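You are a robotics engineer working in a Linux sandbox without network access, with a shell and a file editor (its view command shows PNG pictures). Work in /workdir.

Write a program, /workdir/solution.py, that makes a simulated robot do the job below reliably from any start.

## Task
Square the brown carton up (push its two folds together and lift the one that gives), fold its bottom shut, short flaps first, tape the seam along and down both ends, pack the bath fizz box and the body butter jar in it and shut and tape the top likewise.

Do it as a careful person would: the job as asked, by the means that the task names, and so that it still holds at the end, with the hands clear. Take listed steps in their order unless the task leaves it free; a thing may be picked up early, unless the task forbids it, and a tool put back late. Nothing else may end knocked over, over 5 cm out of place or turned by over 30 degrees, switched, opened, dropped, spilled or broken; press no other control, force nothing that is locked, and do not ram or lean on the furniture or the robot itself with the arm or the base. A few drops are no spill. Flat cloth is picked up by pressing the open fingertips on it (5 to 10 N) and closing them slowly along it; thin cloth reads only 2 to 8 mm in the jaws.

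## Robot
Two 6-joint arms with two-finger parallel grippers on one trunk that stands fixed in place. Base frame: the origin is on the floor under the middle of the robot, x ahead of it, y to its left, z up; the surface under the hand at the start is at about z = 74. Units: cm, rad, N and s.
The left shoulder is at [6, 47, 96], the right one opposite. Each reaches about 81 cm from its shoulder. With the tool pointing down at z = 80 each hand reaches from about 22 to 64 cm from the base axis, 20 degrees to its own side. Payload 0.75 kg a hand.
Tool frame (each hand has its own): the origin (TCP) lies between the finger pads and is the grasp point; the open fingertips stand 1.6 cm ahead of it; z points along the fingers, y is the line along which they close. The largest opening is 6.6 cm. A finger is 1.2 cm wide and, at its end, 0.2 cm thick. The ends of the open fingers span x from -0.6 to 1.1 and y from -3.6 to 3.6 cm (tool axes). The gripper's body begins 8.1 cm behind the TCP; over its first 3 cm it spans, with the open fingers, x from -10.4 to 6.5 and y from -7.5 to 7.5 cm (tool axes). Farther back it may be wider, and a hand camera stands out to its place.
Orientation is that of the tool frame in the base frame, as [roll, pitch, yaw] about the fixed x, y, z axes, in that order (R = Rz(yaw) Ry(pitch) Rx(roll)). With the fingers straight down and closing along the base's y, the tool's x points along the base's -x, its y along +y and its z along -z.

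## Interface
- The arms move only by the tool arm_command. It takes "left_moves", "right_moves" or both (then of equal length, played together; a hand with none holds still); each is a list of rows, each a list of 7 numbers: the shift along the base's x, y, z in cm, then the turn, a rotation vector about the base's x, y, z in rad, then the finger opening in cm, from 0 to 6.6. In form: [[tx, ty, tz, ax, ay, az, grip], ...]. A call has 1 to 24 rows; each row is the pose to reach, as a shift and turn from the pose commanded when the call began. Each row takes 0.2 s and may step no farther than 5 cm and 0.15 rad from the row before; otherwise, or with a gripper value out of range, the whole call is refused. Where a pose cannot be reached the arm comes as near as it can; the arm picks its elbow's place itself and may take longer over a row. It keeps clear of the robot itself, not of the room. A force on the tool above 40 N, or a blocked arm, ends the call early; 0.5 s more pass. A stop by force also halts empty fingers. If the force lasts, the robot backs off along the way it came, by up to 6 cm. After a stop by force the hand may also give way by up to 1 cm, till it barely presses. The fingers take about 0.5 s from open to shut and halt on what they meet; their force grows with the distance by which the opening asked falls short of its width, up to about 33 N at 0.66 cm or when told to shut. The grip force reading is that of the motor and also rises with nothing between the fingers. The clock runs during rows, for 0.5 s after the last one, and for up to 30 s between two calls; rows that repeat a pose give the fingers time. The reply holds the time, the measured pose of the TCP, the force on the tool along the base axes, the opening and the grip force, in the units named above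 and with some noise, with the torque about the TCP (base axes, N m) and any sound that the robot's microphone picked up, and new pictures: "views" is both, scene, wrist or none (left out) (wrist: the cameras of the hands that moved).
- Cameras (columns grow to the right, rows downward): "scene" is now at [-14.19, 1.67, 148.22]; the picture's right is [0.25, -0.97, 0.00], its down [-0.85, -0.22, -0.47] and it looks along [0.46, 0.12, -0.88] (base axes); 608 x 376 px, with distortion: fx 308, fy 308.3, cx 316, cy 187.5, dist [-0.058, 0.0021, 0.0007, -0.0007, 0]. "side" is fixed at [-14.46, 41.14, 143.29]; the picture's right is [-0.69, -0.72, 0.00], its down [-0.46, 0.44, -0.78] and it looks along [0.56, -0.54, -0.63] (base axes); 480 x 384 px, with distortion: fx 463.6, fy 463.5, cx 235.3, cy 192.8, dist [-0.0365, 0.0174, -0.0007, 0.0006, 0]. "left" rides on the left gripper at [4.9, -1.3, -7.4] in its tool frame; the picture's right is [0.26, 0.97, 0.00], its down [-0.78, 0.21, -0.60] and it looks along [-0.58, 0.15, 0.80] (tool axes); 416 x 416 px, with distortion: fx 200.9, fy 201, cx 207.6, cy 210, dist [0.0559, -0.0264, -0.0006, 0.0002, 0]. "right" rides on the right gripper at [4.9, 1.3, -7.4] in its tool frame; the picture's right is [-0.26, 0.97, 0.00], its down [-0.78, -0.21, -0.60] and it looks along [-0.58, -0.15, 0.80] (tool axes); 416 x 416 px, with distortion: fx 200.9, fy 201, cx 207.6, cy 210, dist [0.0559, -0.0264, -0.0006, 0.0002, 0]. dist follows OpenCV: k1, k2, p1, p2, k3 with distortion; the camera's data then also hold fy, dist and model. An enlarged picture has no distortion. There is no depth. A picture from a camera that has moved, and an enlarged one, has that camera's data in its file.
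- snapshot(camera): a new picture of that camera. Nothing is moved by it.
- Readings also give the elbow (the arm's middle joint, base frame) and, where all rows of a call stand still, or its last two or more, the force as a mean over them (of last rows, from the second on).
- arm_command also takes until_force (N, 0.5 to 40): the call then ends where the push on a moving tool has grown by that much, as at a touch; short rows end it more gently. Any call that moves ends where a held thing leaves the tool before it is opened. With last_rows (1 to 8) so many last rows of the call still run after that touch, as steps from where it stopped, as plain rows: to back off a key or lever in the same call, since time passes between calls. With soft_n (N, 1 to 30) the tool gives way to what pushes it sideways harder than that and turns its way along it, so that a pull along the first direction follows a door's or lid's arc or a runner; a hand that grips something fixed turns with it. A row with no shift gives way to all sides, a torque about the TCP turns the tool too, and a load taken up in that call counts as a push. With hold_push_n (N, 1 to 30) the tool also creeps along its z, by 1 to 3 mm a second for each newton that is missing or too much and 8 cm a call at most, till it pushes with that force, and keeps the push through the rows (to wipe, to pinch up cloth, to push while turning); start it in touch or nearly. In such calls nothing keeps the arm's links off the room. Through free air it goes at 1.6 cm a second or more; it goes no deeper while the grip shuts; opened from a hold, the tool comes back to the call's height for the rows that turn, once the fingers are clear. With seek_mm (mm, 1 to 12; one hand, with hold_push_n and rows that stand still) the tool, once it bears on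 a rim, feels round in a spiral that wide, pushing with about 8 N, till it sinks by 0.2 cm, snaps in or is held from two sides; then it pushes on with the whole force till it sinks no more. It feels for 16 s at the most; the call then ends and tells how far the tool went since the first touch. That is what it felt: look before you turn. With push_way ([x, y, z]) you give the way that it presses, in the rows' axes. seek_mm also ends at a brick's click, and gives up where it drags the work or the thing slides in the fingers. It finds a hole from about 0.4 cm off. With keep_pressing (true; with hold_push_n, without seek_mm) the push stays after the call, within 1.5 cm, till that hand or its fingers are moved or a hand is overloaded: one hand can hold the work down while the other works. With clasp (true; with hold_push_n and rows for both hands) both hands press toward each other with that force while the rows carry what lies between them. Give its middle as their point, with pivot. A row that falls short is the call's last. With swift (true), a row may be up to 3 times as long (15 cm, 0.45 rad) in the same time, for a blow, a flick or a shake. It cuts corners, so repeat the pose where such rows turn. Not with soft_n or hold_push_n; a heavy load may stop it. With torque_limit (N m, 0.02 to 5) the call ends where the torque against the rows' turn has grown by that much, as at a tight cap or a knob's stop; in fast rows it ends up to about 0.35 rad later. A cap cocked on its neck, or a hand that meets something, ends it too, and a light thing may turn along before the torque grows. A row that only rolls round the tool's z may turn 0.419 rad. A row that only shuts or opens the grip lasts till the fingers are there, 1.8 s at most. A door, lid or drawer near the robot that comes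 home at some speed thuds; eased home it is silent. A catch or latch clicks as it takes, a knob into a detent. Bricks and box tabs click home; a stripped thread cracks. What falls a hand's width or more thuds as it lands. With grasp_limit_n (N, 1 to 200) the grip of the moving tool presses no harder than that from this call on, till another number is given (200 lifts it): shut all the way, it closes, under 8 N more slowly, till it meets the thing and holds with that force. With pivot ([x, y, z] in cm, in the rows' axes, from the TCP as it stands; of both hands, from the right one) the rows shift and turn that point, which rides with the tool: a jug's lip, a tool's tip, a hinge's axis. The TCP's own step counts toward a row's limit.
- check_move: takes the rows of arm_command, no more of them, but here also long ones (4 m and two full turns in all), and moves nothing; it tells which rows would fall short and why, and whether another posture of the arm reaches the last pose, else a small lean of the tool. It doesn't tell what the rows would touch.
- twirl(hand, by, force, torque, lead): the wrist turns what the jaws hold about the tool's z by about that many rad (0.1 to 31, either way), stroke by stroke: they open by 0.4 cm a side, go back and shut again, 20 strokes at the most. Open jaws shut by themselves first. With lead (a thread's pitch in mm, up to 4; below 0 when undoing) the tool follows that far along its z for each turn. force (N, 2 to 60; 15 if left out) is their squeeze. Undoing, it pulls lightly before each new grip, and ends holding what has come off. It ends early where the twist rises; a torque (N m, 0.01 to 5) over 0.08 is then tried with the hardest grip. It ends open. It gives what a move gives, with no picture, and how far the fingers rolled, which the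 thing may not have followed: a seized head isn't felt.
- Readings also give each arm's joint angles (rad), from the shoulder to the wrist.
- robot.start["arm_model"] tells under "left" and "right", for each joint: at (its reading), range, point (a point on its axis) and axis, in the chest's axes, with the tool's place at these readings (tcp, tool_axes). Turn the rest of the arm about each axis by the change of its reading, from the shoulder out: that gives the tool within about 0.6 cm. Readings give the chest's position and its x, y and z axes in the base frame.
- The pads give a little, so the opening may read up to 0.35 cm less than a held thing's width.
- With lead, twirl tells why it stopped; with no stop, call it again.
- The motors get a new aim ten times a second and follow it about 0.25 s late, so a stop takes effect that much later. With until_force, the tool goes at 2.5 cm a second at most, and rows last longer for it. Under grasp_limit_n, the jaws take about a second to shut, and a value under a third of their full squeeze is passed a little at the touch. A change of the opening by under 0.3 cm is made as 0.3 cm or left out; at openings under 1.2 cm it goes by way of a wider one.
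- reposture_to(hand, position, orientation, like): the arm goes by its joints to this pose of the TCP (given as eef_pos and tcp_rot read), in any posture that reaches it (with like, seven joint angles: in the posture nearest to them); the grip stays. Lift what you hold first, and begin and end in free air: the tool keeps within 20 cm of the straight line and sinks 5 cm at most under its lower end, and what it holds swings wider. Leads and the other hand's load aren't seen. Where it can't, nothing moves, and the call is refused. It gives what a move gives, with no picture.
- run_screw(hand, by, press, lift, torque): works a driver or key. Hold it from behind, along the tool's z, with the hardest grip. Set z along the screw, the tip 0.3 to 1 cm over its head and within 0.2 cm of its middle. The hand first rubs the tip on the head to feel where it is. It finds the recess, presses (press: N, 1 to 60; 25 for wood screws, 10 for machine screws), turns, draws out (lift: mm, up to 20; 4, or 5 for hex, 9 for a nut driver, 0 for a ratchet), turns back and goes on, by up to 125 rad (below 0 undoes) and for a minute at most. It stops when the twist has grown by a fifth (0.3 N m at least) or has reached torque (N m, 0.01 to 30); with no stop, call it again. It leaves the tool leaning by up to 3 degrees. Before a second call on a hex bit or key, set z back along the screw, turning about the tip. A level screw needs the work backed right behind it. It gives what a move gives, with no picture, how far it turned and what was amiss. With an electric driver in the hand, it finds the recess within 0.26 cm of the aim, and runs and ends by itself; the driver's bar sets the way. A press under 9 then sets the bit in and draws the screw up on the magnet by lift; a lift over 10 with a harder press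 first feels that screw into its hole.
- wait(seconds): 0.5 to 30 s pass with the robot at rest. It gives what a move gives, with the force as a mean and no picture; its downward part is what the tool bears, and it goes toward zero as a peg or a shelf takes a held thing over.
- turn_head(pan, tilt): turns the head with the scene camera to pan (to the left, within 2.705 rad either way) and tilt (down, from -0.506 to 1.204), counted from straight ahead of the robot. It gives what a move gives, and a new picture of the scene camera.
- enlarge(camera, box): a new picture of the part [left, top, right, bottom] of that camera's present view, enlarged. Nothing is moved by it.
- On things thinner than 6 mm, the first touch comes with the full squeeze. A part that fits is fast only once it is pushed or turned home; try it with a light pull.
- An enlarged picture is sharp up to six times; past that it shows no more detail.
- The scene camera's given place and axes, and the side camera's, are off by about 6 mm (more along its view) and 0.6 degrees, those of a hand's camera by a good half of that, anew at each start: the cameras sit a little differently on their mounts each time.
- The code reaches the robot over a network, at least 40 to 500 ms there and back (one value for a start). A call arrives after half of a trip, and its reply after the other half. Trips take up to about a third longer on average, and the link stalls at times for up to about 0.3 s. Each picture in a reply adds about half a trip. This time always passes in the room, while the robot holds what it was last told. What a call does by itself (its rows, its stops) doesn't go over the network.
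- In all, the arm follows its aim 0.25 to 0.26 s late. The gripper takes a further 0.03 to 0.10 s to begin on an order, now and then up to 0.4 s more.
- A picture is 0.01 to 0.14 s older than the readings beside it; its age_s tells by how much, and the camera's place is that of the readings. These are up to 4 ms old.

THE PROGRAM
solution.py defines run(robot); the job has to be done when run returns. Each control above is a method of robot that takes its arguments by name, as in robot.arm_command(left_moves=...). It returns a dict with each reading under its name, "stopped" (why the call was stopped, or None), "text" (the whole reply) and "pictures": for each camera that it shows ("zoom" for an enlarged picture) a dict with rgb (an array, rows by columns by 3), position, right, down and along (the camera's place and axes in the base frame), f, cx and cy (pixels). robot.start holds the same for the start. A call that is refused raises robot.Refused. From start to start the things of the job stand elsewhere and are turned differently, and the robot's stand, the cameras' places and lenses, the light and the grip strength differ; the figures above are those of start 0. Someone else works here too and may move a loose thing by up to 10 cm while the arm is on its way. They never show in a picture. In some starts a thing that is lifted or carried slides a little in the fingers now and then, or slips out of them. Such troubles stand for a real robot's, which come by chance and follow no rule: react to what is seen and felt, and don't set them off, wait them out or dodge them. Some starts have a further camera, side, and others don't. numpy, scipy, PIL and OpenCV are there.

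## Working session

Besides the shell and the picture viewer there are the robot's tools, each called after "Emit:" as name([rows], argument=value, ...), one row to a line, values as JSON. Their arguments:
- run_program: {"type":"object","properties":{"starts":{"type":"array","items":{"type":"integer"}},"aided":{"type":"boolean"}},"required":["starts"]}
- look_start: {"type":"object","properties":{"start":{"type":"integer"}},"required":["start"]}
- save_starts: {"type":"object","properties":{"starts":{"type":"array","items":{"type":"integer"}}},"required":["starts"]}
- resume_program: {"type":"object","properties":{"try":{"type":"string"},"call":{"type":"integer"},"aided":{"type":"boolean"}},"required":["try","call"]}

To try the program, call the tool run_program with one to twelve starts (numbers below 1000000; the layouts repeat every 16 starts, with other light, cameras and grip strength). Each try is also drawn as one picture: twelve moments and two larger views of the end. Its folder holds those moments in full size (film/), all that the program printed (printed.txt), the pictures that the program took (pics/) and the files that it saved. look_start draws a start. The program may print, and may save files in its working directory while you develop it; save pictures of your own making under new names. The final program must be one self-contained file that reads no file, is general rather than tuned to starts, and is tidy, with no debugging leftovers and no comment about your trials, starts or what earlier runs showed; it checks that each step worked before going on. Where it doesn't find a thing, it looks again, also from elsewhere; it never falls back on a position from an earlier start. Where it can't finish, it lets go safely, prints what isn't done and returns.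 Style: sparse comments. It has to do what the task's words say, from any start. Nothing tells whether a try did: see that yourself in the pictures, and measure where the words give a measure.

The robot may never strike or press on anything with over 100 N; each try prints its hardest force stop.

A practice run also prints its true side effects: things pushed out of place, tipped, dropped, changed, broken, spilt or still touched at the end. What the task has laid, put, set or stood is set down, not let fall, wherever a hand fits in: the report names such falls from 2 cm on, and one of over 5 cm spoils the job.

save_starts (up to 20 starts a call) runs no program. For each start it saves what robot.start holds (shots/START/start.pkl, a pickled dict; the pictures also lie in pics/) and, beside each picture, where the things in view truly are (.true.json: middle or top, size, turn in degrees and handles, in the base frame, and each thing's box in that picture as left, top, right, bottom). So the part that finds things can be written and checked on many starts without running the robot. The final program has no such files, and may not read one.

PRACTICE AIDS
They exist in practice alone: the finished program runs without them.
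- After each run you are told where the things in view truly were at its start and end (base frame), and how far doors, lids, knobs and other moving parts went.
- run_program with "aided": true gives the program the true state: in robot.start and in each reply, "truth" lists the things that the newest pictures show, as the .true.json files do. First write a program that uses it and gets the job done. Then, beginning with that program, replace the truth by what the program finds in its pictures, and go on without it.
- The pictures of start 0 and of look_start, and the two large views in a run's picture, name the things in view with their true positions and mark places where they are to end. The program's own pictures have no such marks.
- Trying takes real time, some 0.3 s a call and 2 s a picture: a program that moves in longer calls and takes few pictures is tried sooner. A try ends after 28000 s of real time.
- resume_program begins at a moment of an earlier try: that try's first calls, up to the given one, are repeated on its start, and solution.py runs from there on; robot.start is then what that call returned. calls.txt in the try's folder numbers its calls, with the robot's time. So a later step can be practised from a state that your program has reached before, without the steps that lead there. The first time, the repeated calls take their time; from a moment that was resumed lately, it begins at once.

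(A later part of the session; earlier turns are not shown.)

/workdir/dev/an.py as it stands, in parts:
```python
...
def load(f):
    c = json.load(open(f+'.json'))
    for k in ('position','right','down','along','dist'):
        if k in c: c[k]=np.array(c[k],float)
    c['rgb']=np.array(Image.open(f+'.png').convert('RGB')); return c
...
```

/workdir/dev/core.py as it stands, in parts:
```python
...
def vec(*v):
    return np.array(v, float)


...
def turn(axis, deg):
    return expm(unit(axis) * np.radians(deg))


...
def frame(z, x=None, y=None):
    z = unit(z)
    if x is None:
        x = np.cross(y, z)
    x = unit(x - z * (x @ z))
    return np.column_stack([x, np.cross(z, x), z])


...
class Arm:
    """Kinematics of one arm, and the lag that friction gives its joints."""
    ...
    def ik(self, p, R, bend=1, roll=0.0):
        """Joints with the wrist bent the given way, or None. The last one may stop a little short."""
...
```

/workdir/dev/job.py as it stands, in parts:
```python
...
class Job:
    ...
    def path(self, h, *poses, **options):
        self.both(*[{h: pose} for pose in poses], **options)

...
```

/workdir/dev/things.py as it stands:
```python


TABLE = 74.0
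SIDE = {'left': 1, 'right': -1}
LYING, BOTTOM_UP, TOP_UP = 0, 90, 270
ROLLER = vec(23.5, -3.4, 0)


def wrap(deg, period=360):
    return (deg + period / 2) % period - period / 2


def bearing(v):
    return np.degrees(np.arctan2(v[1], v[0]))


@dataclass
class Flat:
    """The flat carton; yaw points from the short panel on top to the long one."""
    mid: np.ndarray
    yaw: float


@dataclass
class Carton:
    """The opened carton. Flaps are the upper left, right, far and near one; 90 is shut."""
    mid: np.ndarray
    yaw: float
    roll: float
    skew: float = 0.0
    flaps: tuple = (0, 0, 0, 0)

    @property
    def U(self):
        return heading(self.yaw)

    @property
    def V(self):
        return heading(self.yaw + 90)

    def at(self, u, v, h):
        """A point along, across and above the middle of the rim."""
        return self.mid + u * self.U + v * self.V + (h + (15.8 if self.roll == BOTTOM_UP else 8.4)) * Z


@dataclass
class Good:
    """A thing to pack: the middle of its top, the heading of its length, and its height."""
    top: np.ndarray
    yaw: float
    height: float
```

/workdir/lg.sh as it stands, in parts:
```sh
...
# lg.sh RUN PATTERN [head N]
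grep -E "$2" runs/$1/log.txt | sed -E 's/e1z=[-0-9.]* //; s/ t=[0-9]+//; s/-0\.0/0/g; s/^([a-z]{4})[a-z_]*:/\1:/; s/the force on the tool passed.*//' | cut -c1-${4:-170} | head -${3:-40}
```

Emit:
run_program(starts=[7,44], aided=true)

```text
start 7: the program ran to its end; ended at 175 s after 99 calls; force stops 0; side effects: none; picture: runs/059_start7/film.png
truly, at the start (base frame, cm): brown carton middle [36.2, 8.2, 74.2], turned -105.0 degrees; bath fizz box middle [46.1, 31.9, 77.4], turned -83.0 degrees; brown carton inside top [32.6, 9.1, 81.8], turned -105.0 degrees; body butter jar middle [37.0, 31.3, 77.6], turned -86.0 degrees; brown carton back wall middle [32.4, -6.3, 75.1], turned to 178.0 degrees (shut 90.0, open 0.0); brown carton back top flap middle [40.3, -8.4, 75.1], turned to 0.0 degrees (shut 90.0, open 0.0); brown carton back bottom flap middle [24.5, -4.3, 75.1], turned to 0.0 degrees (shut 90.0, open 0.0); brown carton left wall middle [36.9, 11.1, 74.8], turned to 2.0 degrees (shut 90.0, open 0.0); brown carton front top flap middle [44.0, 6.1, 74.2], turned to 0.0 degrees (shut 90.0, open 0.0); brown carton left top flap middle [44.4, 9.1, 74.8], turned to 0.0 degrees (shut 90.0, open 0.0); brown carton front bottom flap middle [28.3, 10.2, 74.2], turned to 0.0 degrees (shut 90.0, open 0.0); brown carton left bottom flap middle [29.4, 13.0, 74.8], turned to 0.0 degrees (shut 90.0, open 0.0); order board middle [41.3, 31.6, 74.4], turned -86.0 degrees; carton leaflet middle [69.9, 0.7, 87.3], turned -85.0 degrees; red tape gun middle [41.0, -38.0, 76.9], turned 10.0 degrees
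truly, at the end (base frame, cm): brown carton middle [36.2, 8.2, 74.2], turned -105.0 degrees; bath fizz box middle [46.1, 31.9, 77.4], turned -83.0 degrees; brown carton inside top [32.6, 9.1, 81.8], turned -105.0 degrees; body butter jar middle [37.0, 31.3, 77.6], turned -86.0 degrees; red tape gun middle [40.9, -38.3, 76.9], turned 17.0 degrees; order board middle [41.3, 31.6, 74.4], turned -86.0 degrees; brown carton right top flap middle [39.1, -11.2, 74.4], turned to -0.0 degrees (shut 90.0, open 0.0); brown carton right wall middle [31.6, -9.3, 74.4], turned to 2.0 degrees (shut 90.0, open 0.0); brown carton back top flap middle [40.3, -8.4, 75.1], turned to 0.0 degrees (shut 90.0, open 0.0); brown carton back wall middle [32.4, -6.3, 75.1], turned to 178.0 degrees (shut 90.0, open 0.0); brown carton right bottom flap middle [24.2, -7.3, 74.4], turned to -0.0 degrees (shut 90.0, open 0.0); brown carton left wall middle [36.9, 11.1, 74.8], turned to 2.0 degrees (shut 90.0, open 0.0); brown carton left bottom flap middle [29.4, 13.0, 74.8], turned to 0.0 degrees (shut 90.0, open 0.0); brown carton left top flap middle [44.4, 9.1, 74.8], turned to 0.0 degrees (shut 90.0, open 0.0); brown carton back bottom flap middle [24.5, -4.3, 75.1], turned to 0.0 degrees (shut 90.0, open 0.0); brown carton front bottom flap middle [28.3, 10.2, 74.2], turned to 0.0 degrees (shut 90.0, open 0.0)
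truly, parts that move: brown carton back wall turns from 90 (shut) to 0 (open) degrees: 178 at the start, 178 to 178 on the way, 178 at the end; brown carton back top flap turns from 90 (shut) to 0 (open) degrees: 0 at the start, 0 to 0 on the way, 0 at the end; brown carton back bottom flap turns from 90 (shut) to 0 (open) degrees: 0 at the start, 0 to 0 on the way, 0 at the end; brown carton left wall turns from 90 (shut) to 0 (open) degrees: 2 at the start, 2 to 2 on the way, 2 at the end; brown carton front top flap turns from 90 (shut) to 0 (open) degrees: 0 at the start, 0 to 0 on the way, 0 at the end; brown carton left top flap turns from 90 (shut) to 0 (open) degrees: 0 at the start, 0 to 0 on the way, 0 at the end; brown carton front bottom flap turns from 90 (shut) to 0 (open) degrees: 0 at the start, 0 to 0 on the way, 0 at the end; brown carton left bottom flap turns from 90 (shut) to 0 (open) degrees: 0 at the start, 0 to 0 on the way, 0 at the end

start 44: the program ran to its end; ended at 157 s after 97 calls; force stops 0; side effects: none; picture: runs/059_start44/film.png
truly, at the start (base frame, cm): brown carton middle [34.7, -1.9, 74.2], turned -87.0 degrees; bath fizz box middle [46.5, 24.7, 77.4], turned -86.0 degrees; brown carton inside top [31.0, -2.1, 81.8], turned -87.0 degrees; body butter jar middle [37.4, 24.5, 77.6], turned -89.0 degrees; brown carton left wall middle [34.6, 1.1, 74.8], turned to 2.0 degrees (shut 90.0, open 0.0); order board middle [41.7, 24.6, 74.4], turned -89.0 degrees; brown carton left top flap middle [42.3, 1.5, 74.8], turned to 0.0 degrees (shut 90.0, open 0.0); brown carton left bottom flap middle [26.9, 0.6, 74.8], turned to 0.0 degrees (shut 90.0, open 0.0); brown carton front top flap middle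 [42.9, -1.5, 74.2], turned to 0.0 degrees (shut 90.0, open 0.0); brown carton front bottom flap middle [26.6, -2.4, 74.2], turned to 0.0 degrees (shut 90.0, open 0.0); brown carton back wall middle [35.6, -16.9, 75.1], turned to 178.0 degrees (shut 90.0, open 0.0); brown carton back top flap middle [43.7, -16.5, 75.1], turned to 0.0 degrees (shut 90.0, open 0.0); brown carton back bottom flap middle [27.4, -17.4, 75.1], turned to 0.0 degrees (shut 90.0, open 0.0); brown carton right wall middle [35.7, -19.9, 74.4], turned to 2.0 degrees (shut 90.0, open 0.0); brown carton right top flap middle [43.5, -19.5, 74.4], turned to -0.0 degrees (shut 90.0, open 0.0); brown carton right bottom flap middle [28.0, -20.3, 74.4], turned to -0.0 degrees (shut 90.0, open 0.0)
truly, at the end (base frame, cm): brown carton middle [34.7, -1.9, 74.2], turned -87.0 degrees; bath fizz box middle [46.5, 24.7, 77.4], turned -86.0 degrees; brown carton inside top [31.0, -2.1, 81.8], turned -87.0 degrees; body butter jar middle [37.4, 24.5, 77.6], turned -89.0 degrees; red tape gun middle [41.4, -44.3, 76.9], turned -6.0 degrees; order board middle [41.7, 24.6, 74.4], turned -89.0 degrees; brown carton right wall middle [35.7, -19.9, 74.4], turned to 2.0 degrees (shut 90.0, open 0.0); brown carton right bottom flap middle [28.0, -20.3, 74.4], turned to -0.0 degrees (shut 90.0, open 0.0); brown carton right top flap middle [43.5, -19.5, 74.4], turned to -0.0 degrees (shut 90.0, open 0.0); brown carton back wall middle [35.6, -16.9, 75.1], turned to 178.0 degrees (shut 90.0, open 0.0); brown carton back bottom flap middle [27.4, -17.4, 75.1], turned to 0.0 degrees (shut 90.0, open 0.0); brown carton back top flap middle [43.7, -16.5, 75.1], turned to 0.0 degrees (shut 90.0, open 0.0); brown carton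 left top flap middle [42.3, 1.5, 74.8], turned to 0.0 degrees (shut 90.0, open 0.0); brown carton left wall middle [34.6, 1.1, 74.8], turned to 2.0 degrees (shut 90.0, open 0.0); brown carton front top flap middle [42.9, -1.5, 74.2], turned to 0.0 degrees (shut 90.0, open 0.0); brown carton left bottom flap middle [26.9, 0.6, 74.8], turned to 0.0 degrees (shut 90.0, open 0.0)
truly, parts that move: brown carton left wall turns from 90 (shut) to 0 (open) degrees: 2 at the start, 2 to 2 on the way, 2 at the end; brown carton left top flap turns from 90 (shut) to 0 (open) degrees: 0 at the start, 0 to 0 on the way, 0 at the end; brown carton left bottom flap turns from 90 (shut) to 0 (open) degrees: 0 at the start, 0 to 0 on the way, 0 at the end; brown carton front top flap turns from 90 (shut) to 0 (open) degrees: 0 at the start, 0 to 0 on the way, 0 at the end; brown carton front bottom flap turns from 90 (shut) to 0 (open) degrees: 0 at the start, 0 to 0 on the way, 0 at the end; brown carton back wall turns from 90 (shut) to 0 (open) degrees: 178 at the start, 178 to 178 on the way, 178 at the end; brown carton back top flap turns from 90 (shut) to 0 (open) degrees: 0 at the start, 0 to 0 on the way, 0 at the end; brown carton back bottom flap turns from 90 (shut) to 0 (open) degrees: 0 at the start, 0 to 0 on the way, 0 at the end
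```

```bash
cd /workdir && for s in 7 44; do grep -vE '^(up 2|down)' runs/059_start$s/log.txt | cut -c1-150; done
```

```text
== 0 picks
-- 4.3 -0.2 0 12
q [ 0.07  0.35  2.26 -2.76 -0.59 -0.41]
shut t=21.5 tcp in gun=4.4,-0.2,-0.3 droop=-1 y=-0.01,-0.99,-0.14 gunx=0.99,0.16,0.02 o=2.23 gf=27.4 lag=0.1,-0.2,-0.0 
up 4 t=25.3 tcp in gun=4.0,0.0,-0.4 droop=22 y=0.00,-1.00,0.01 gunx=0.90,0.23,-0.38 o=2.18 gf=26.4 lag=-0.0,-0.1,-0.2 
up 6 t=27.0 tcp in gun=3.7,0.0,-0.8 droop=46 y=0.01,-1.00,-0.01 gunx=0.65,0.25,-0.72 o=2.18 gf=26.4 lag=-0.1,-0.2,-0.2 
wait t=31.7 tcp in gun=3.6,0.0,-0.8 droop=46 y=0.01,-1.00,-0.01 gunx=0.65,0.25,-0.72 o=2.16 gf=25.9 lag=-0.1,-0.2,-0.1 
-- 5.3 -0.2 0 12
q [ 0.07  0.37  2.22 -2.77 -0.61 -0.42]
shut t=46.5 tcp in gun=5.4,-0.2,-0.5 droop=-1 y=-0.01,-1.00,-0.07 gunx=0.98,0.17,0.02 o=2.21 gf=28.3 lag=-0.0,0.0,-0.1 
up 4 t=50.1 tcp in gun=4.8,0.0,-0.7 droop=24 y=0.00,-1.00,-0.01 gunx=0.88,0.23,-0.41 o=2.18 gf=27.7 lag=-0.1,-0.0,-0.3 
up 6 t=51.8 tcp in gun=4.5,0.0,-1.1 droop=46 y=0.01,-1.00,-0.03 gunx=0.66,0.25,-0.71 o=2.18 gf=27.3 lag=-0.1,-0.1,-0.3 
wait t=56.5 tcp in gun=4.6,-0.0,-1.1 droop=47 y=0.01,-1.00,-0.00 gunx=0.64,0.25,-0.73 o=2.18 gf=28.3 lag=-0.1,-0.1,-0.2 
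-- 5.3 -1.0 0 12
q [ 0.07  0.39  2.22 -2.77 -0.6  -0.46]
shut t=71.7 tcp in gun=5.2,-0.5,-1.0 droop=0 y=-0.01,-0.99,-0.12 gunx=0.98,0.21,0.01 o=2.76 gf=27.7 lag=0.1,-0.2,0.1 
up 4 t=75.9 tcp in gun=4.7,-0.0,-0.9 droop=22 y=-0.00,-1.00,-0.01 gunx=0.89,0.27,-0.37 o=2.18 gf=28.1 lag=-0.1,-0.0,-0.2 
up 6 t=77.8 tcp in gun=4.5,-0.0,-1.1 droop=41 y=0.01,-1.00,0.02 gunx=0.71,0.28,-0.65 o=2.18 gf=28.0 lag=-0.1,-0.1,-0.3 
wait t=82.5 tcp in gun=4.5,0.1,-1.2 droop=41 y=0.00,-1.00,-0.01 gunx=0.70,0.28,-0.65 o=2.18 gf=28.4 lag=-0.1,-0.1,-0.2 
-- 5.3 0.8 0 12
q [ 0.07  0.35  2.21 -2.79 -0.65 -0.46]
shut t=97.1 tcp in gun=5.3,-0.2,0.5 droop=-1 y=-0.01,-0.99,-0.14 gunx=0.97,0.23,0.02 o=2.30 gf=28.1 lag=0.0,-0.0,-0.2 
up 4 t=100.8 tcp in gun=5.0,-0.0,0.5 droop=13 y=0.01,-1.00,-0.02 gunx=0.94,0.25,-0.23 o=2.16 gf=28.7 lag=-0.1,-0.0,-0.2 
up 6 t=102.5 tcp in gun=5.0,0.0,0.5 droop=14 y=0.00,-1.00,-0.02 gunx=0.93,0.27,-0.25 o=2.16 gf=28.1 lag=-0.1,-0.0,-0.3 
wait t=107.2 tcp in gun=5.0,0.0,0.5 droop=14 y=0.01,-1.00,-0.02 gunx=0.93,0.26,-0.25 o=2.16 gf=28.2 lag=-0.1,-0.0,-0.3 
-- 4.3 -0.2 20 12
q [ 0.01  0.29  2.49 -1.8  -0.28 -1.51]
shut t=122.8 tcp in gun=4.1,-0.3,-0.5 droop=19 y=0.01,-1.00,-0.10 gunx=0.97,0.25,0.00 o=2.21 gf=27.6 lag=-0.1,-0.2,-0.2 
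up 4 t=126.5 tcp in gun=3.7,-0.1,-0.9 droop=43 y=0.00,-1.00,-0.02 gunx=0.86,0.32,-0.39 o=2.18 gf=26.6 lag=-0.1,0.1,-0.3 
up 6 t=128.4 tcp in gun=3.7,-0.0,-1.0 droop=49 y=-0.00,-1.00,-0.01 gunx=0.81,0.33,-0.49 o=2.16 gf=25.7 lag=-0.3,0.0,-0.3 
wait t=133.0 tcp in gun=3.6,-0.1,-1.0 droop=49 y=0.00,-1.00,-0.02 gunx=0.81,0.32,-0.50 o=2.16 gf=26.5 lag=-0.2,-0.1,-0.3 
-- 4.3 -0.2 -15 12
q [0.09 0.48 2.04 0.2  0.92 2.8 ]
shut t=156.9 tcp in gun=4.3,-0.1,-0.5 droop=-16 y=-0.00,-0.99,-0.11 gunx=0.97,0.26,0.01 o=2.21 gf=27.6 lag=-0.1,-0.0,-0.1 
up 4 t=160.6 tcp in gun=3.8,0.1,-0.5 droop=8 y=0.00,-1.00,-0.03 gunx=0.87,0.30,-0.38 o=2.18 gf=27.5 lag=0.1,-0.1,-0.2 
up 6 t=162.3 tcp in gun=3.5,0.0,-0.7 droop=30 y=0.02,-1.00,-0.00 gunx=0.64,0.30,-0.71 o=2.18 gf=27.0 lag=0.1,-0.2,-0.1 
wait t=167.0 tcp in gun=3.4,0.1,-0.7 droop=31 y=0.02,-1.00,-0.02 gunx=0.64,0.30,-0.71 o=2.16 gf=26.5 lag=0.1,-0.2,-0.0 
CK 0 174.9
== 0 picks
-- 4.3 -0.2 0 12
q [-0.08  0.35  2.26 -2.79 -0.61 -0.55]
shut t=20.3 tcp in gun=4.4,-0.2,-0.4 droop=-2 y=0.06,-1.00,-0.07 gunx=0.99,0.11,0.03 o=2.23 gf=30.9 lag=0.1,0.1,-0.1 
up 4 t=23.9 tcp in gun=4.1,-0.2,-0.4 droop=19 y=0.04,-1.00,0.03 gunx=0.92,0.20,-0.34 o=2.16 gf=31.3 lag=-0.1,0.1,-0.3 
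up 6 t=25.6 tcp in gun=4.0,-0.3,-0.3 droop=21 y=0.04,-1.00,0.03 gunx=0.91,0.20,-0.36 o=2.16 gf=31.3 lag=-0.1,0.1,-0.2 
wait t=30.2 tcp in gun=4.0,-0.3,-0.3 droop=21 y=0.04,-1.00,0.06 gunx=0.91,0.20,-0.36 o=2.16 gf=31.2 lag=-0.1,0.1,-0.2 
-- 5.3 -0.2 0 12
q [-0.08  0.38  2.21 -2.79 -0.62 -0.5 ]
shut t=43.8 tcp in gun=5.2,-0.3,-0.6 droop=-2 y=0.04,-1.00,-0.06 gunx=1.00,0.07,0.03 o=2.23 gf=31.3 lag=-0.0,0.0,-0.2 
up 4 t=47.3 tcp in gun=5.0,-0.2,-0.6 droop=13 y=0.04,-1.00,0.04 gunx=0.97,0.12,-0.23 o=2.20 gf=30.9 lag=-0.1,-0.0,-0.3 
up 6 t=49.0 tcp in gun=5.0,-0.2,-0.5 droop=17 y=0.04,-1.00,0.03 gunx=0.94,0.13,-0.31 o=2.20 gf=30.9 lag=-0.1,-0.0,-0.2 
wait t=53.6 tcp in gun=4.8,-0.2,-0.6 droop=24 y=0.04,-1.00,0.04 gunx=0.90,0.16,-0.41 o=2.20 gf=30.9 lag=-0.1,-0.0,-0.2 
-- 5.3 -1.0 0 12
q [-0.08  0.37  2.25 -2.76 -0.58 -0.5 ]
shut t=67.0 tcp in gun=5.2,-0.4,-1.1 droop=-2 y=0.03,-1.00,-0.06 gunx=1.00,0.05,0.03 o=2.63 gf=31.0 lag=0.1,-0.2,0.1 
up 4 t=70.5 tcp in gun=5.0,-0.2,-1.0 droop=10 y=0.04,-1.00,0.03 gunx=0.98,0.09,-0.19 o=2.20 gf=31.3 lag=-0.1,-0.1,-0.2 
up 6 t=72.1 tcp in gun=5.0,-0.3,-0.9 droop=12 y=0.04,-1.00,0.04 gunx=0.97,0.10,-0.22 o=2.20 gf=31.2 lag=-0.1,-0.1,-0.2 
wait t=76.8 tcp in gun=4.5,-0.2,-1.2 droop=46 y=0.01,-1.00,0.05 gunx=0.66,0.21,-0.72 o=2.20 gf=30.9 lag=-0.1,-0.1,-0.1 
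-- 5.3 0.8 0 12
q [-0.08  0.33  2.24 -2.79 -0.64 -0.46]
shut t=90.6 tcp in gun=5.3,-0.3,0.7 droop=-1 y=0.05,-0.99,-0.14 gunx=1.00,0.03,0.01 o=2.38 gf=31.2 lag=0.0,0.0,-0.0 
up 4 t=94.2 tcp in gun=5.1,-0.2,0.8 droop=10 y=0.05,-1.00,0.03 gunx=0.98,0.07,-0.18 o=2.16 gf=24.9 lag=-0.1,0.1,-0.2 
up 6 t=95.8 tcp in gun=5.1,-0.2,0.8 droop=11 y=0.04,-1.00,0.04 gunx=0.98,0.09,-0.19 o=2.16 gf=25.2 lag=-0.1,0.1,-0.3 
wait t=100.5 tcp in gun=5.1,-0.2,0.9 droop=10 y=0.04,-1.00,0.04 gunx=0.98,0.09,-0.19 o=2.16 gf=25.3 lag=-0.1,0.1,-0.2 
-- 4.3 -0.2 20 12
q [-0.1   0.26  2.55 -1.55 -0.24 -1.63]
shut t=115.0 tcp in gun=4.1,-0.1,-0.5 droop=18 y=0.05,-1.00,-0.03 gunx=1.00,-0.04,0.02 o=2.23 gf=30.3 lag=-0.1,-0.1,-0.1 
up 4 t=118.6 tcp in gun=4.3,-0.1,-0.4 droop=26 y=0.05,-1.00,0.04 gunx=0.99,-0.01,-0.12 o=2.16 gf=29.1 lag=-0.1,0.2,-0.3 
up 6 t=120.2 tcp in gun=4.3,-0.1,-0.4 droop=26 y=0.03,-1.00,0.04 gunx=0.99,0.00,-0.13 o=2.16 gf=29.4 lag=-0.3,0.1,-0.4 
wait t=124.8 tcp in gun=4.3,-0.1,-0.4 droop=26 y=0.03,-1.00,0.04 gunx=0.99,0.00,-0.13 o=2.16 gf=28.7 lag=-0.3,0.1,-0.3 
-- 4.3 -0.2 -15 12
q [-0.07  0.45  2.11 -2.87 -0.87 -0.23]
shut t=140.2 tcp in gun=4.3,-0.3,-0.5 droop=-17 y=0.05,-1.00,-0.07 gunx=0.99,-0.14,0.02 o=2.20 gf=30.8 lag=-0.0,-0.1,-0.2 
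up 4 t=143.8 tcp in gun=3.9,-0.2,-0.2 droop=7 y=0.05,-1.00,0.05 gunx=0.93,-0.05,-0.37 o=2.20 gf=31.3 lag=0.0,-0.2,-0.2 
up 6 t=145.4 tcp in gun=3.7,-0.2,-0.2 droop=18 y=0.04,-1.00,0.05 gunx=0.84,0.00,-0.54 o=2.16 gf=31.3 lag=-0.0,-0.2,-0.1 
wait t=150.0 tcp in gun=3.7,-0.2,-0.2 droop=18 y=0.04,-1.00,0.06 gunx=0.84,0.00,-0.54 o=2.16 gf=30.9 lag=-0.0,-0.2,-0.1 
CK 0 157.3
```

```bash
cd /workdir && cat > /tmp/k.py <<'E'
import sys,pickle; sys.path.insert(0,'/workdir/dev')
src=open('dev/core.py').read()+open('dev/things.py').read(); exec(src)
np.set_printoptions(precision=2,suppress=True,linewidth=160)
st=pickle.load(open('shots/0/start.pkl','rb')); a=Arm(st,'right'); print(a.limits.T,a.hand,a.upper,a.fore)
for sx in (1,-1):
  for droop in (48,):
    T=turn(Y,-droop)@frame(-Z,x=sx*X); tp=vec(4.6,0,-0.8)
    print('== sx',sx,'droop',droop)
    for gy in (-38,-48,-58):
      for pitch in (0,20):
        G=turn(Z,10); R=G@turn(Y,-pitch)@frame(-Z,x=sx*X); p=vec(32.1,gy-3.3,76.9)+G@vec(5,0,0); print('pick',gy,pitch,a.ik(p,R,1))
    for c in (Carton(vec(32.5,-6,74),-14,BOTTOM_UP),Carton(vec(38,-4.5,74),-15,TOP_UP)):
        for u,up,lean in ((14.5,-4.5,-10),(10,2,-8),(0,2,0),(-13,2,3),(-15,2,35),(-15,2,53),(-11.9,-4,53),(-14,-3,36)):
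            G=turn(Z,c.yaw)@turn(Y,90-lean)@turn(X,90); o=c.at(u,0,up)-G@ROLLER; p=o+G@tp; R=G@T
            q=a.ik(p,R,1); print(c.roll,u,up,lean,'tcp',p.round(0),'wrist',(p-a.hand*R[:,2]).round(0),q,a.ik(p,R,-1))
E
python3 /tmp/k.py
```

```text
[[-3.05 -1.82  0.03 -3.05 -1.83 -3.05]
 [ 3.05  1.22  3.11  3.05  2.2   3.05]] 19.97166743163925 30.58583495672466 30.002274913746128
== sx 1 droop 48
pick -38 0 [ 0.21  0.34  2.24  0.    0.56 -3.  ]
pick -38 20 [ 0.22  0.26  2.49 -0.35  0.04 -2.75]
pick -48 0 [-0.11  0.33  2.25  0.    0.55  2.86]
pick -48 20 [-0.19  0.26  2.5   1.13  0.13  1.67]
pick -58 0 [-0.41  0.38  2.15  0.    0.6   2.56]
pick -58 20 [-0.54  0.32  2.36  0.89  0.29  1.59]
90 14.5 -4.5 -10 tcp [ 53. -10. 103.] wrist [ 52. -24. 118.] [ 0.46  0.6   0.95  0.68  1.24 -0.91] [ 0.46  0.6   0.95 -2.46 -1.24  2.23]
90 10 2 -8 tcp [ 48.  -9. 110.] wrist [ 47. -23. 125.] [ 0.54  0.43  1.    0.61  1.27 -0.79] [ 0.54  0.43  1.   -2.53 -1.27  2.35]
90 0 2 0 tcp [ 36.  -6. 111.] wrist [ 33. -19. 126.] [ 0.81  0.09  1.47  0.42  0.96 -0.65] [ 0.81  0.09  1.47 -2.72 -0.96  2.49]
90 -13 2 3 tcp [ 22.  -3. 111.] wrist [ 18. -15. 126.] [ 1.2  -0.07  1.66  0.07  0.82 -0.18] None
90 -15 2 35 tcp [ 10.   0. 109.] wrist [ -1. -11. 121.] [ 1.77  0.05  1.66 -0.89  1.04  0.52] [ 1.77  0.05  1.66  2.25 -1.04 -2.62]
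90 -15 2 53 tcp [  5.   2. 106.] wrist [ -9.  -9. 115.] [ 1.95  0.23  1.64 -1.17  1.24  0.65] [ 1.95  0.23  1.64  1.97 -1.24 -2.49]
90 -11.9 -4 53 tcp [  8.   1. 100.] wrist [ -6.  -9. 109.] [ 1.88  0.26  1.82 -1.27  1.12  0.84] [ 1.88  0.26  1.82  1.87 -1.12 -2.3 ]
90 -14 -3 36 tcp [ 11.   0. 104.] wrist [ -1. -11. 116.] [ 1.75  0.08  1.8  -0.99  0.94  0.67] [ 1.75  0.08  1.8   2.15 -0.94 -2.47]
270 14.5 -4.5 -10 tcp [59. -9. 96.] wrist [ 58. -23. 111.] [ 0.44  0.89  0.67  0.68  1.24 -0.92] [ 0.44  0.89  0.67 -2.46 -1.24  2.22]
270 10 2 -8 tcp [ 54.  -8. 103.] wrist [ 52. -21. 117.] [ 0.51  0.65  0.89  0.64  1.2  -0.86] [ 0.51  0.65  0.89 -2.51 -1.2   2.28]
270 0 2 0 tcp [ 41.  -5. 103.] wrist [ 38. -18. 118.] [ 0.74  0.28  1.46  0.51  0.82 -0.81] [ 0.74  0.28  1.46 -2.63 -0.82  2.33]
270 -13 2 3 tcp [ 28.  -1. 103.] wrist [ 24. -14. 118.] [ 1.08  0.09  1.72  0.2   0.61 -0.37] [ 1.08  0.09  1.72 -2.94 -0.61  2.77]
270 -15 2 35 tcp [ 16.   2. 102.] wrist [  4.  -8. 114.] [ 1.62  0.16  1.78 -1.    0.81  0.65] [ 1.62  0.16  1.78  2.14 -0.81 -2.49]
270 -15 2 53 tcp [11.  4. 98.] wrist [ -4.  -6. 107.] [ 1.81  0.34  1.74 -1.29  1.06  0.83] [ 1.81  0.34  1.74  1.85 -1.06 -2.31]
270 -11.9 -4 53 tcp [14.  3. 92.] wrist [ -1.  -7. 101.] [ 1.74  0.42  1.86 -1.44  0.97  1.04] [ 1.74  0.42  1.86  1.7  -0.97 -2.1 ]
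270 -14 -3 36 tcp [17.  2. 97.] wrist [  5.  -9. 109.] [ 1.6   0.23  1.87 -1.17  0.73  0.85] [ 1.6   0.23  1.87  1.97 -0.73 -2.29]
== sx -1 droop 48
pick -38 0 [0.21 0.34 2.24 0.   0.56 0.03]
pick -38 20 [ 0.22  0.26  2.49 -0.35  0.04  0.39]
pick -48 0 [-0.11  0.33  2.25  0.    0.55 -0.29]
pick -48 20 [-0.19  0.26  2.5   1.13  0.13 -1.47]
pick -58 0 [-0.41  0.38  2.15  0.    0.6  -0.58]
pick -58 20 [-0.54  0.32  2.36  0.89  0.29 -1.55]
90 14.5 -4.5 -10 tcp [ 53. -10. 103.] wrist [ 52. -24. 118.] [0.46 0.6  0.95 0.68 1.24 2.23] [ 0.46  0.6   0.95 -2.46 -1.24 -0.91]
90 10 2 -8 tcp [ 48.  -9. 110.] wrist [ 47. -23. 125.] [0.54 0.43 1.   0.61 1.27 2.35] [ 0.54  0.43  1.   -2.53 -1.27 -0.79]
90 0 2 0 tcp [ 36.  -6. 111.] wrist [ 33. -19. 126.] [0.81 0.09 1.47 0.42 0.96 2.49] [ 0.81  0.09  1.47 -2.72 -0.96 -0.65]
90 -13 2 3 tcp [ 22.  -3. 111.] wrist [ 18. -15. 126.] [ 1.2  -0.07  1.66  0.07  0.82  2.96] None
90 -15 2 35 tcp [ 10.   0. 109.] wrist [ -1. -11. 121.] [ 1.77  0.05  1.66 -0.89  1.04 -2.62] [ 1.77  0.05  1.66  2.25 -1.04  0.52]
90 -15 2 53 tcp [  5.   2. 106.] wrist [ -9.  -9. 115.] [ 1.95  0.23  1.64 -1.17  1.24 -2.49] [ 1.95  0.23  1.64  1.97 -1.24  0.65]
90 -11.9 -4 53 tcp [  8.   1. 100.] wrist [ -6.  -9. 109.] [ 1.88  0.26  1.82 -1.27  1.12 -2.3 ] [ 1.88  0.26  1.82  1.87 -1.12  0.84]
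90 -14 -3 36 tcp [ 11.   0. 104.] wrist [ -1. -11. 116.] [ 1.75  0.08  1.8  -0.99  0.94 -2.47] [ 1.75  0.08  1.8   2.15 -0.94  0.67]
270 14.5 -4.5 -10 tcp [59. -9. 96.] wrist [ 58. -23. 111.] [0.44 0.89 0.67 0.68 1.24 2.22] [ 0.44  0.89  0.67 -2.46 -1.24 -0.92]
270 10 2 -8 tcp [ 54.  -8. 103.] wrist [ 52. -21. 117.] [0.51 0.65 0.89 0.64 1.2  2.28] [ 0.51  0.65  0.89 -2.51 -1.2  -0.86]
270 0 2 0 tcp [ 41.  -5. 103.] wrist [ 38. -18. 118.] [0.74 0.28 1.46 0.51 0.82 2.33] [ 0.74  0.28  1.46 -2.63 -0.82 -0.81]
270 -13 2 3 tcp [ 28.  -1. 103.] wrist [ 24. -14. 118.] [1.08 0.09 1.72 0.2  0.61 2.77] [ 1.08  0.09  1.72 -2.94 -0.61 -0.37]
270 -15 2 35 tcp [ 16.   2. 102.] wrist [  4.  -8. 114.] [ 1.62  0.16  1.78 -1.    0.81 -2.49] [ 1.62  0.16  1.78  2.14 -0.81  0.65]
270 -15 2 53 tcp [11.  4. 98.] wrist [ -4.  -6. 107.] [ 1.81  0.34  1.74 -1.29  1.06 -2.31] [ 1.81  0.34  1.74  1.85 -1.06  0.83]
270 -11.9 -4 53 tcp [14.  3. 92.] wrist [ -1.  -7. 101.] [ 1.74  0.42  1.86 -1.44  0.97 -2.1 ] [ 1.74  0.42  1.86  1.7  -0.97  1.04]
270 -14 -3 36 tcp [17.  2. 97.] wrist [  5.  -9. 109.] [ 1.6   0.23  1.87 -1.17  0.73 -2.29] [ 1.6   0.23  1.87  1.97 -0.73  0.85]
```

```bash
cd /workdir && grep -l "roller" runs/0[2-4]*/log.txt | tr '\n' ' '; echo; for r in $(grep -l "snap" runs/0[2-4]*/log.txt); do echo $r; done; grep -E "roller|snap|rip" runs/045_start44/log.txt | sed -E 's/e1z=[-0-9.]* //; s/ t=[0-9]+//; s/-0\.0/0/g' | cut -c1-200 | head -50
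```

```text
runs/032_start44/log.txt runs/033_start44/log.txt runs/034_start44/log.txt runs/035_start44/log.txt runs/037_start44/log.txt runs/038_start44/log.txt runs/039_start44/log.txt runs/040_start44/log.txt runs/045_start44/log.txt 
runs/037_start44/log.txt
runs/038_start44/log.txt
runs/039_start44/log.txt
   gun lift 3 roller=56.4,-45.6,77.0 axis=0.14,0.02,0.99 dR=0.2,-8.4,-3.0 droller=0.0,1.0,-3.0
   gun lift 3 roller=56.2,-45.5,78.2 axis=0.23,0.07,0.97 dR=-1.8,-2.4,-2.8 droller=-0.1,0.9,-1.0
   gun lift 4 roller=56.1,-45.2,81.9 axis=0.24,0.02,0.97 dR=1.2,-2.5,-2.7 droller=-0.2,0.9,-0.8
   gun lift 5 roller=56.0,-45.1,86.5 axis=0.26,00,0.97 dR=2.6,-1.9,-2.5 droller=-0.3,0.7,-0.4
   gun lift 9 roller=56.1,-44.6,95.6 axis=0.26,00,0.97 dR=2.5,-1.8,-1.5 droller=-0.2,0.3,-0.5
   gun lifted roller=56.1,-44.6,95.6 axis=0.26,00,0.97 dR=2.5,-1.8,-1.5 droller=-0.1,0.3,-0.4
```

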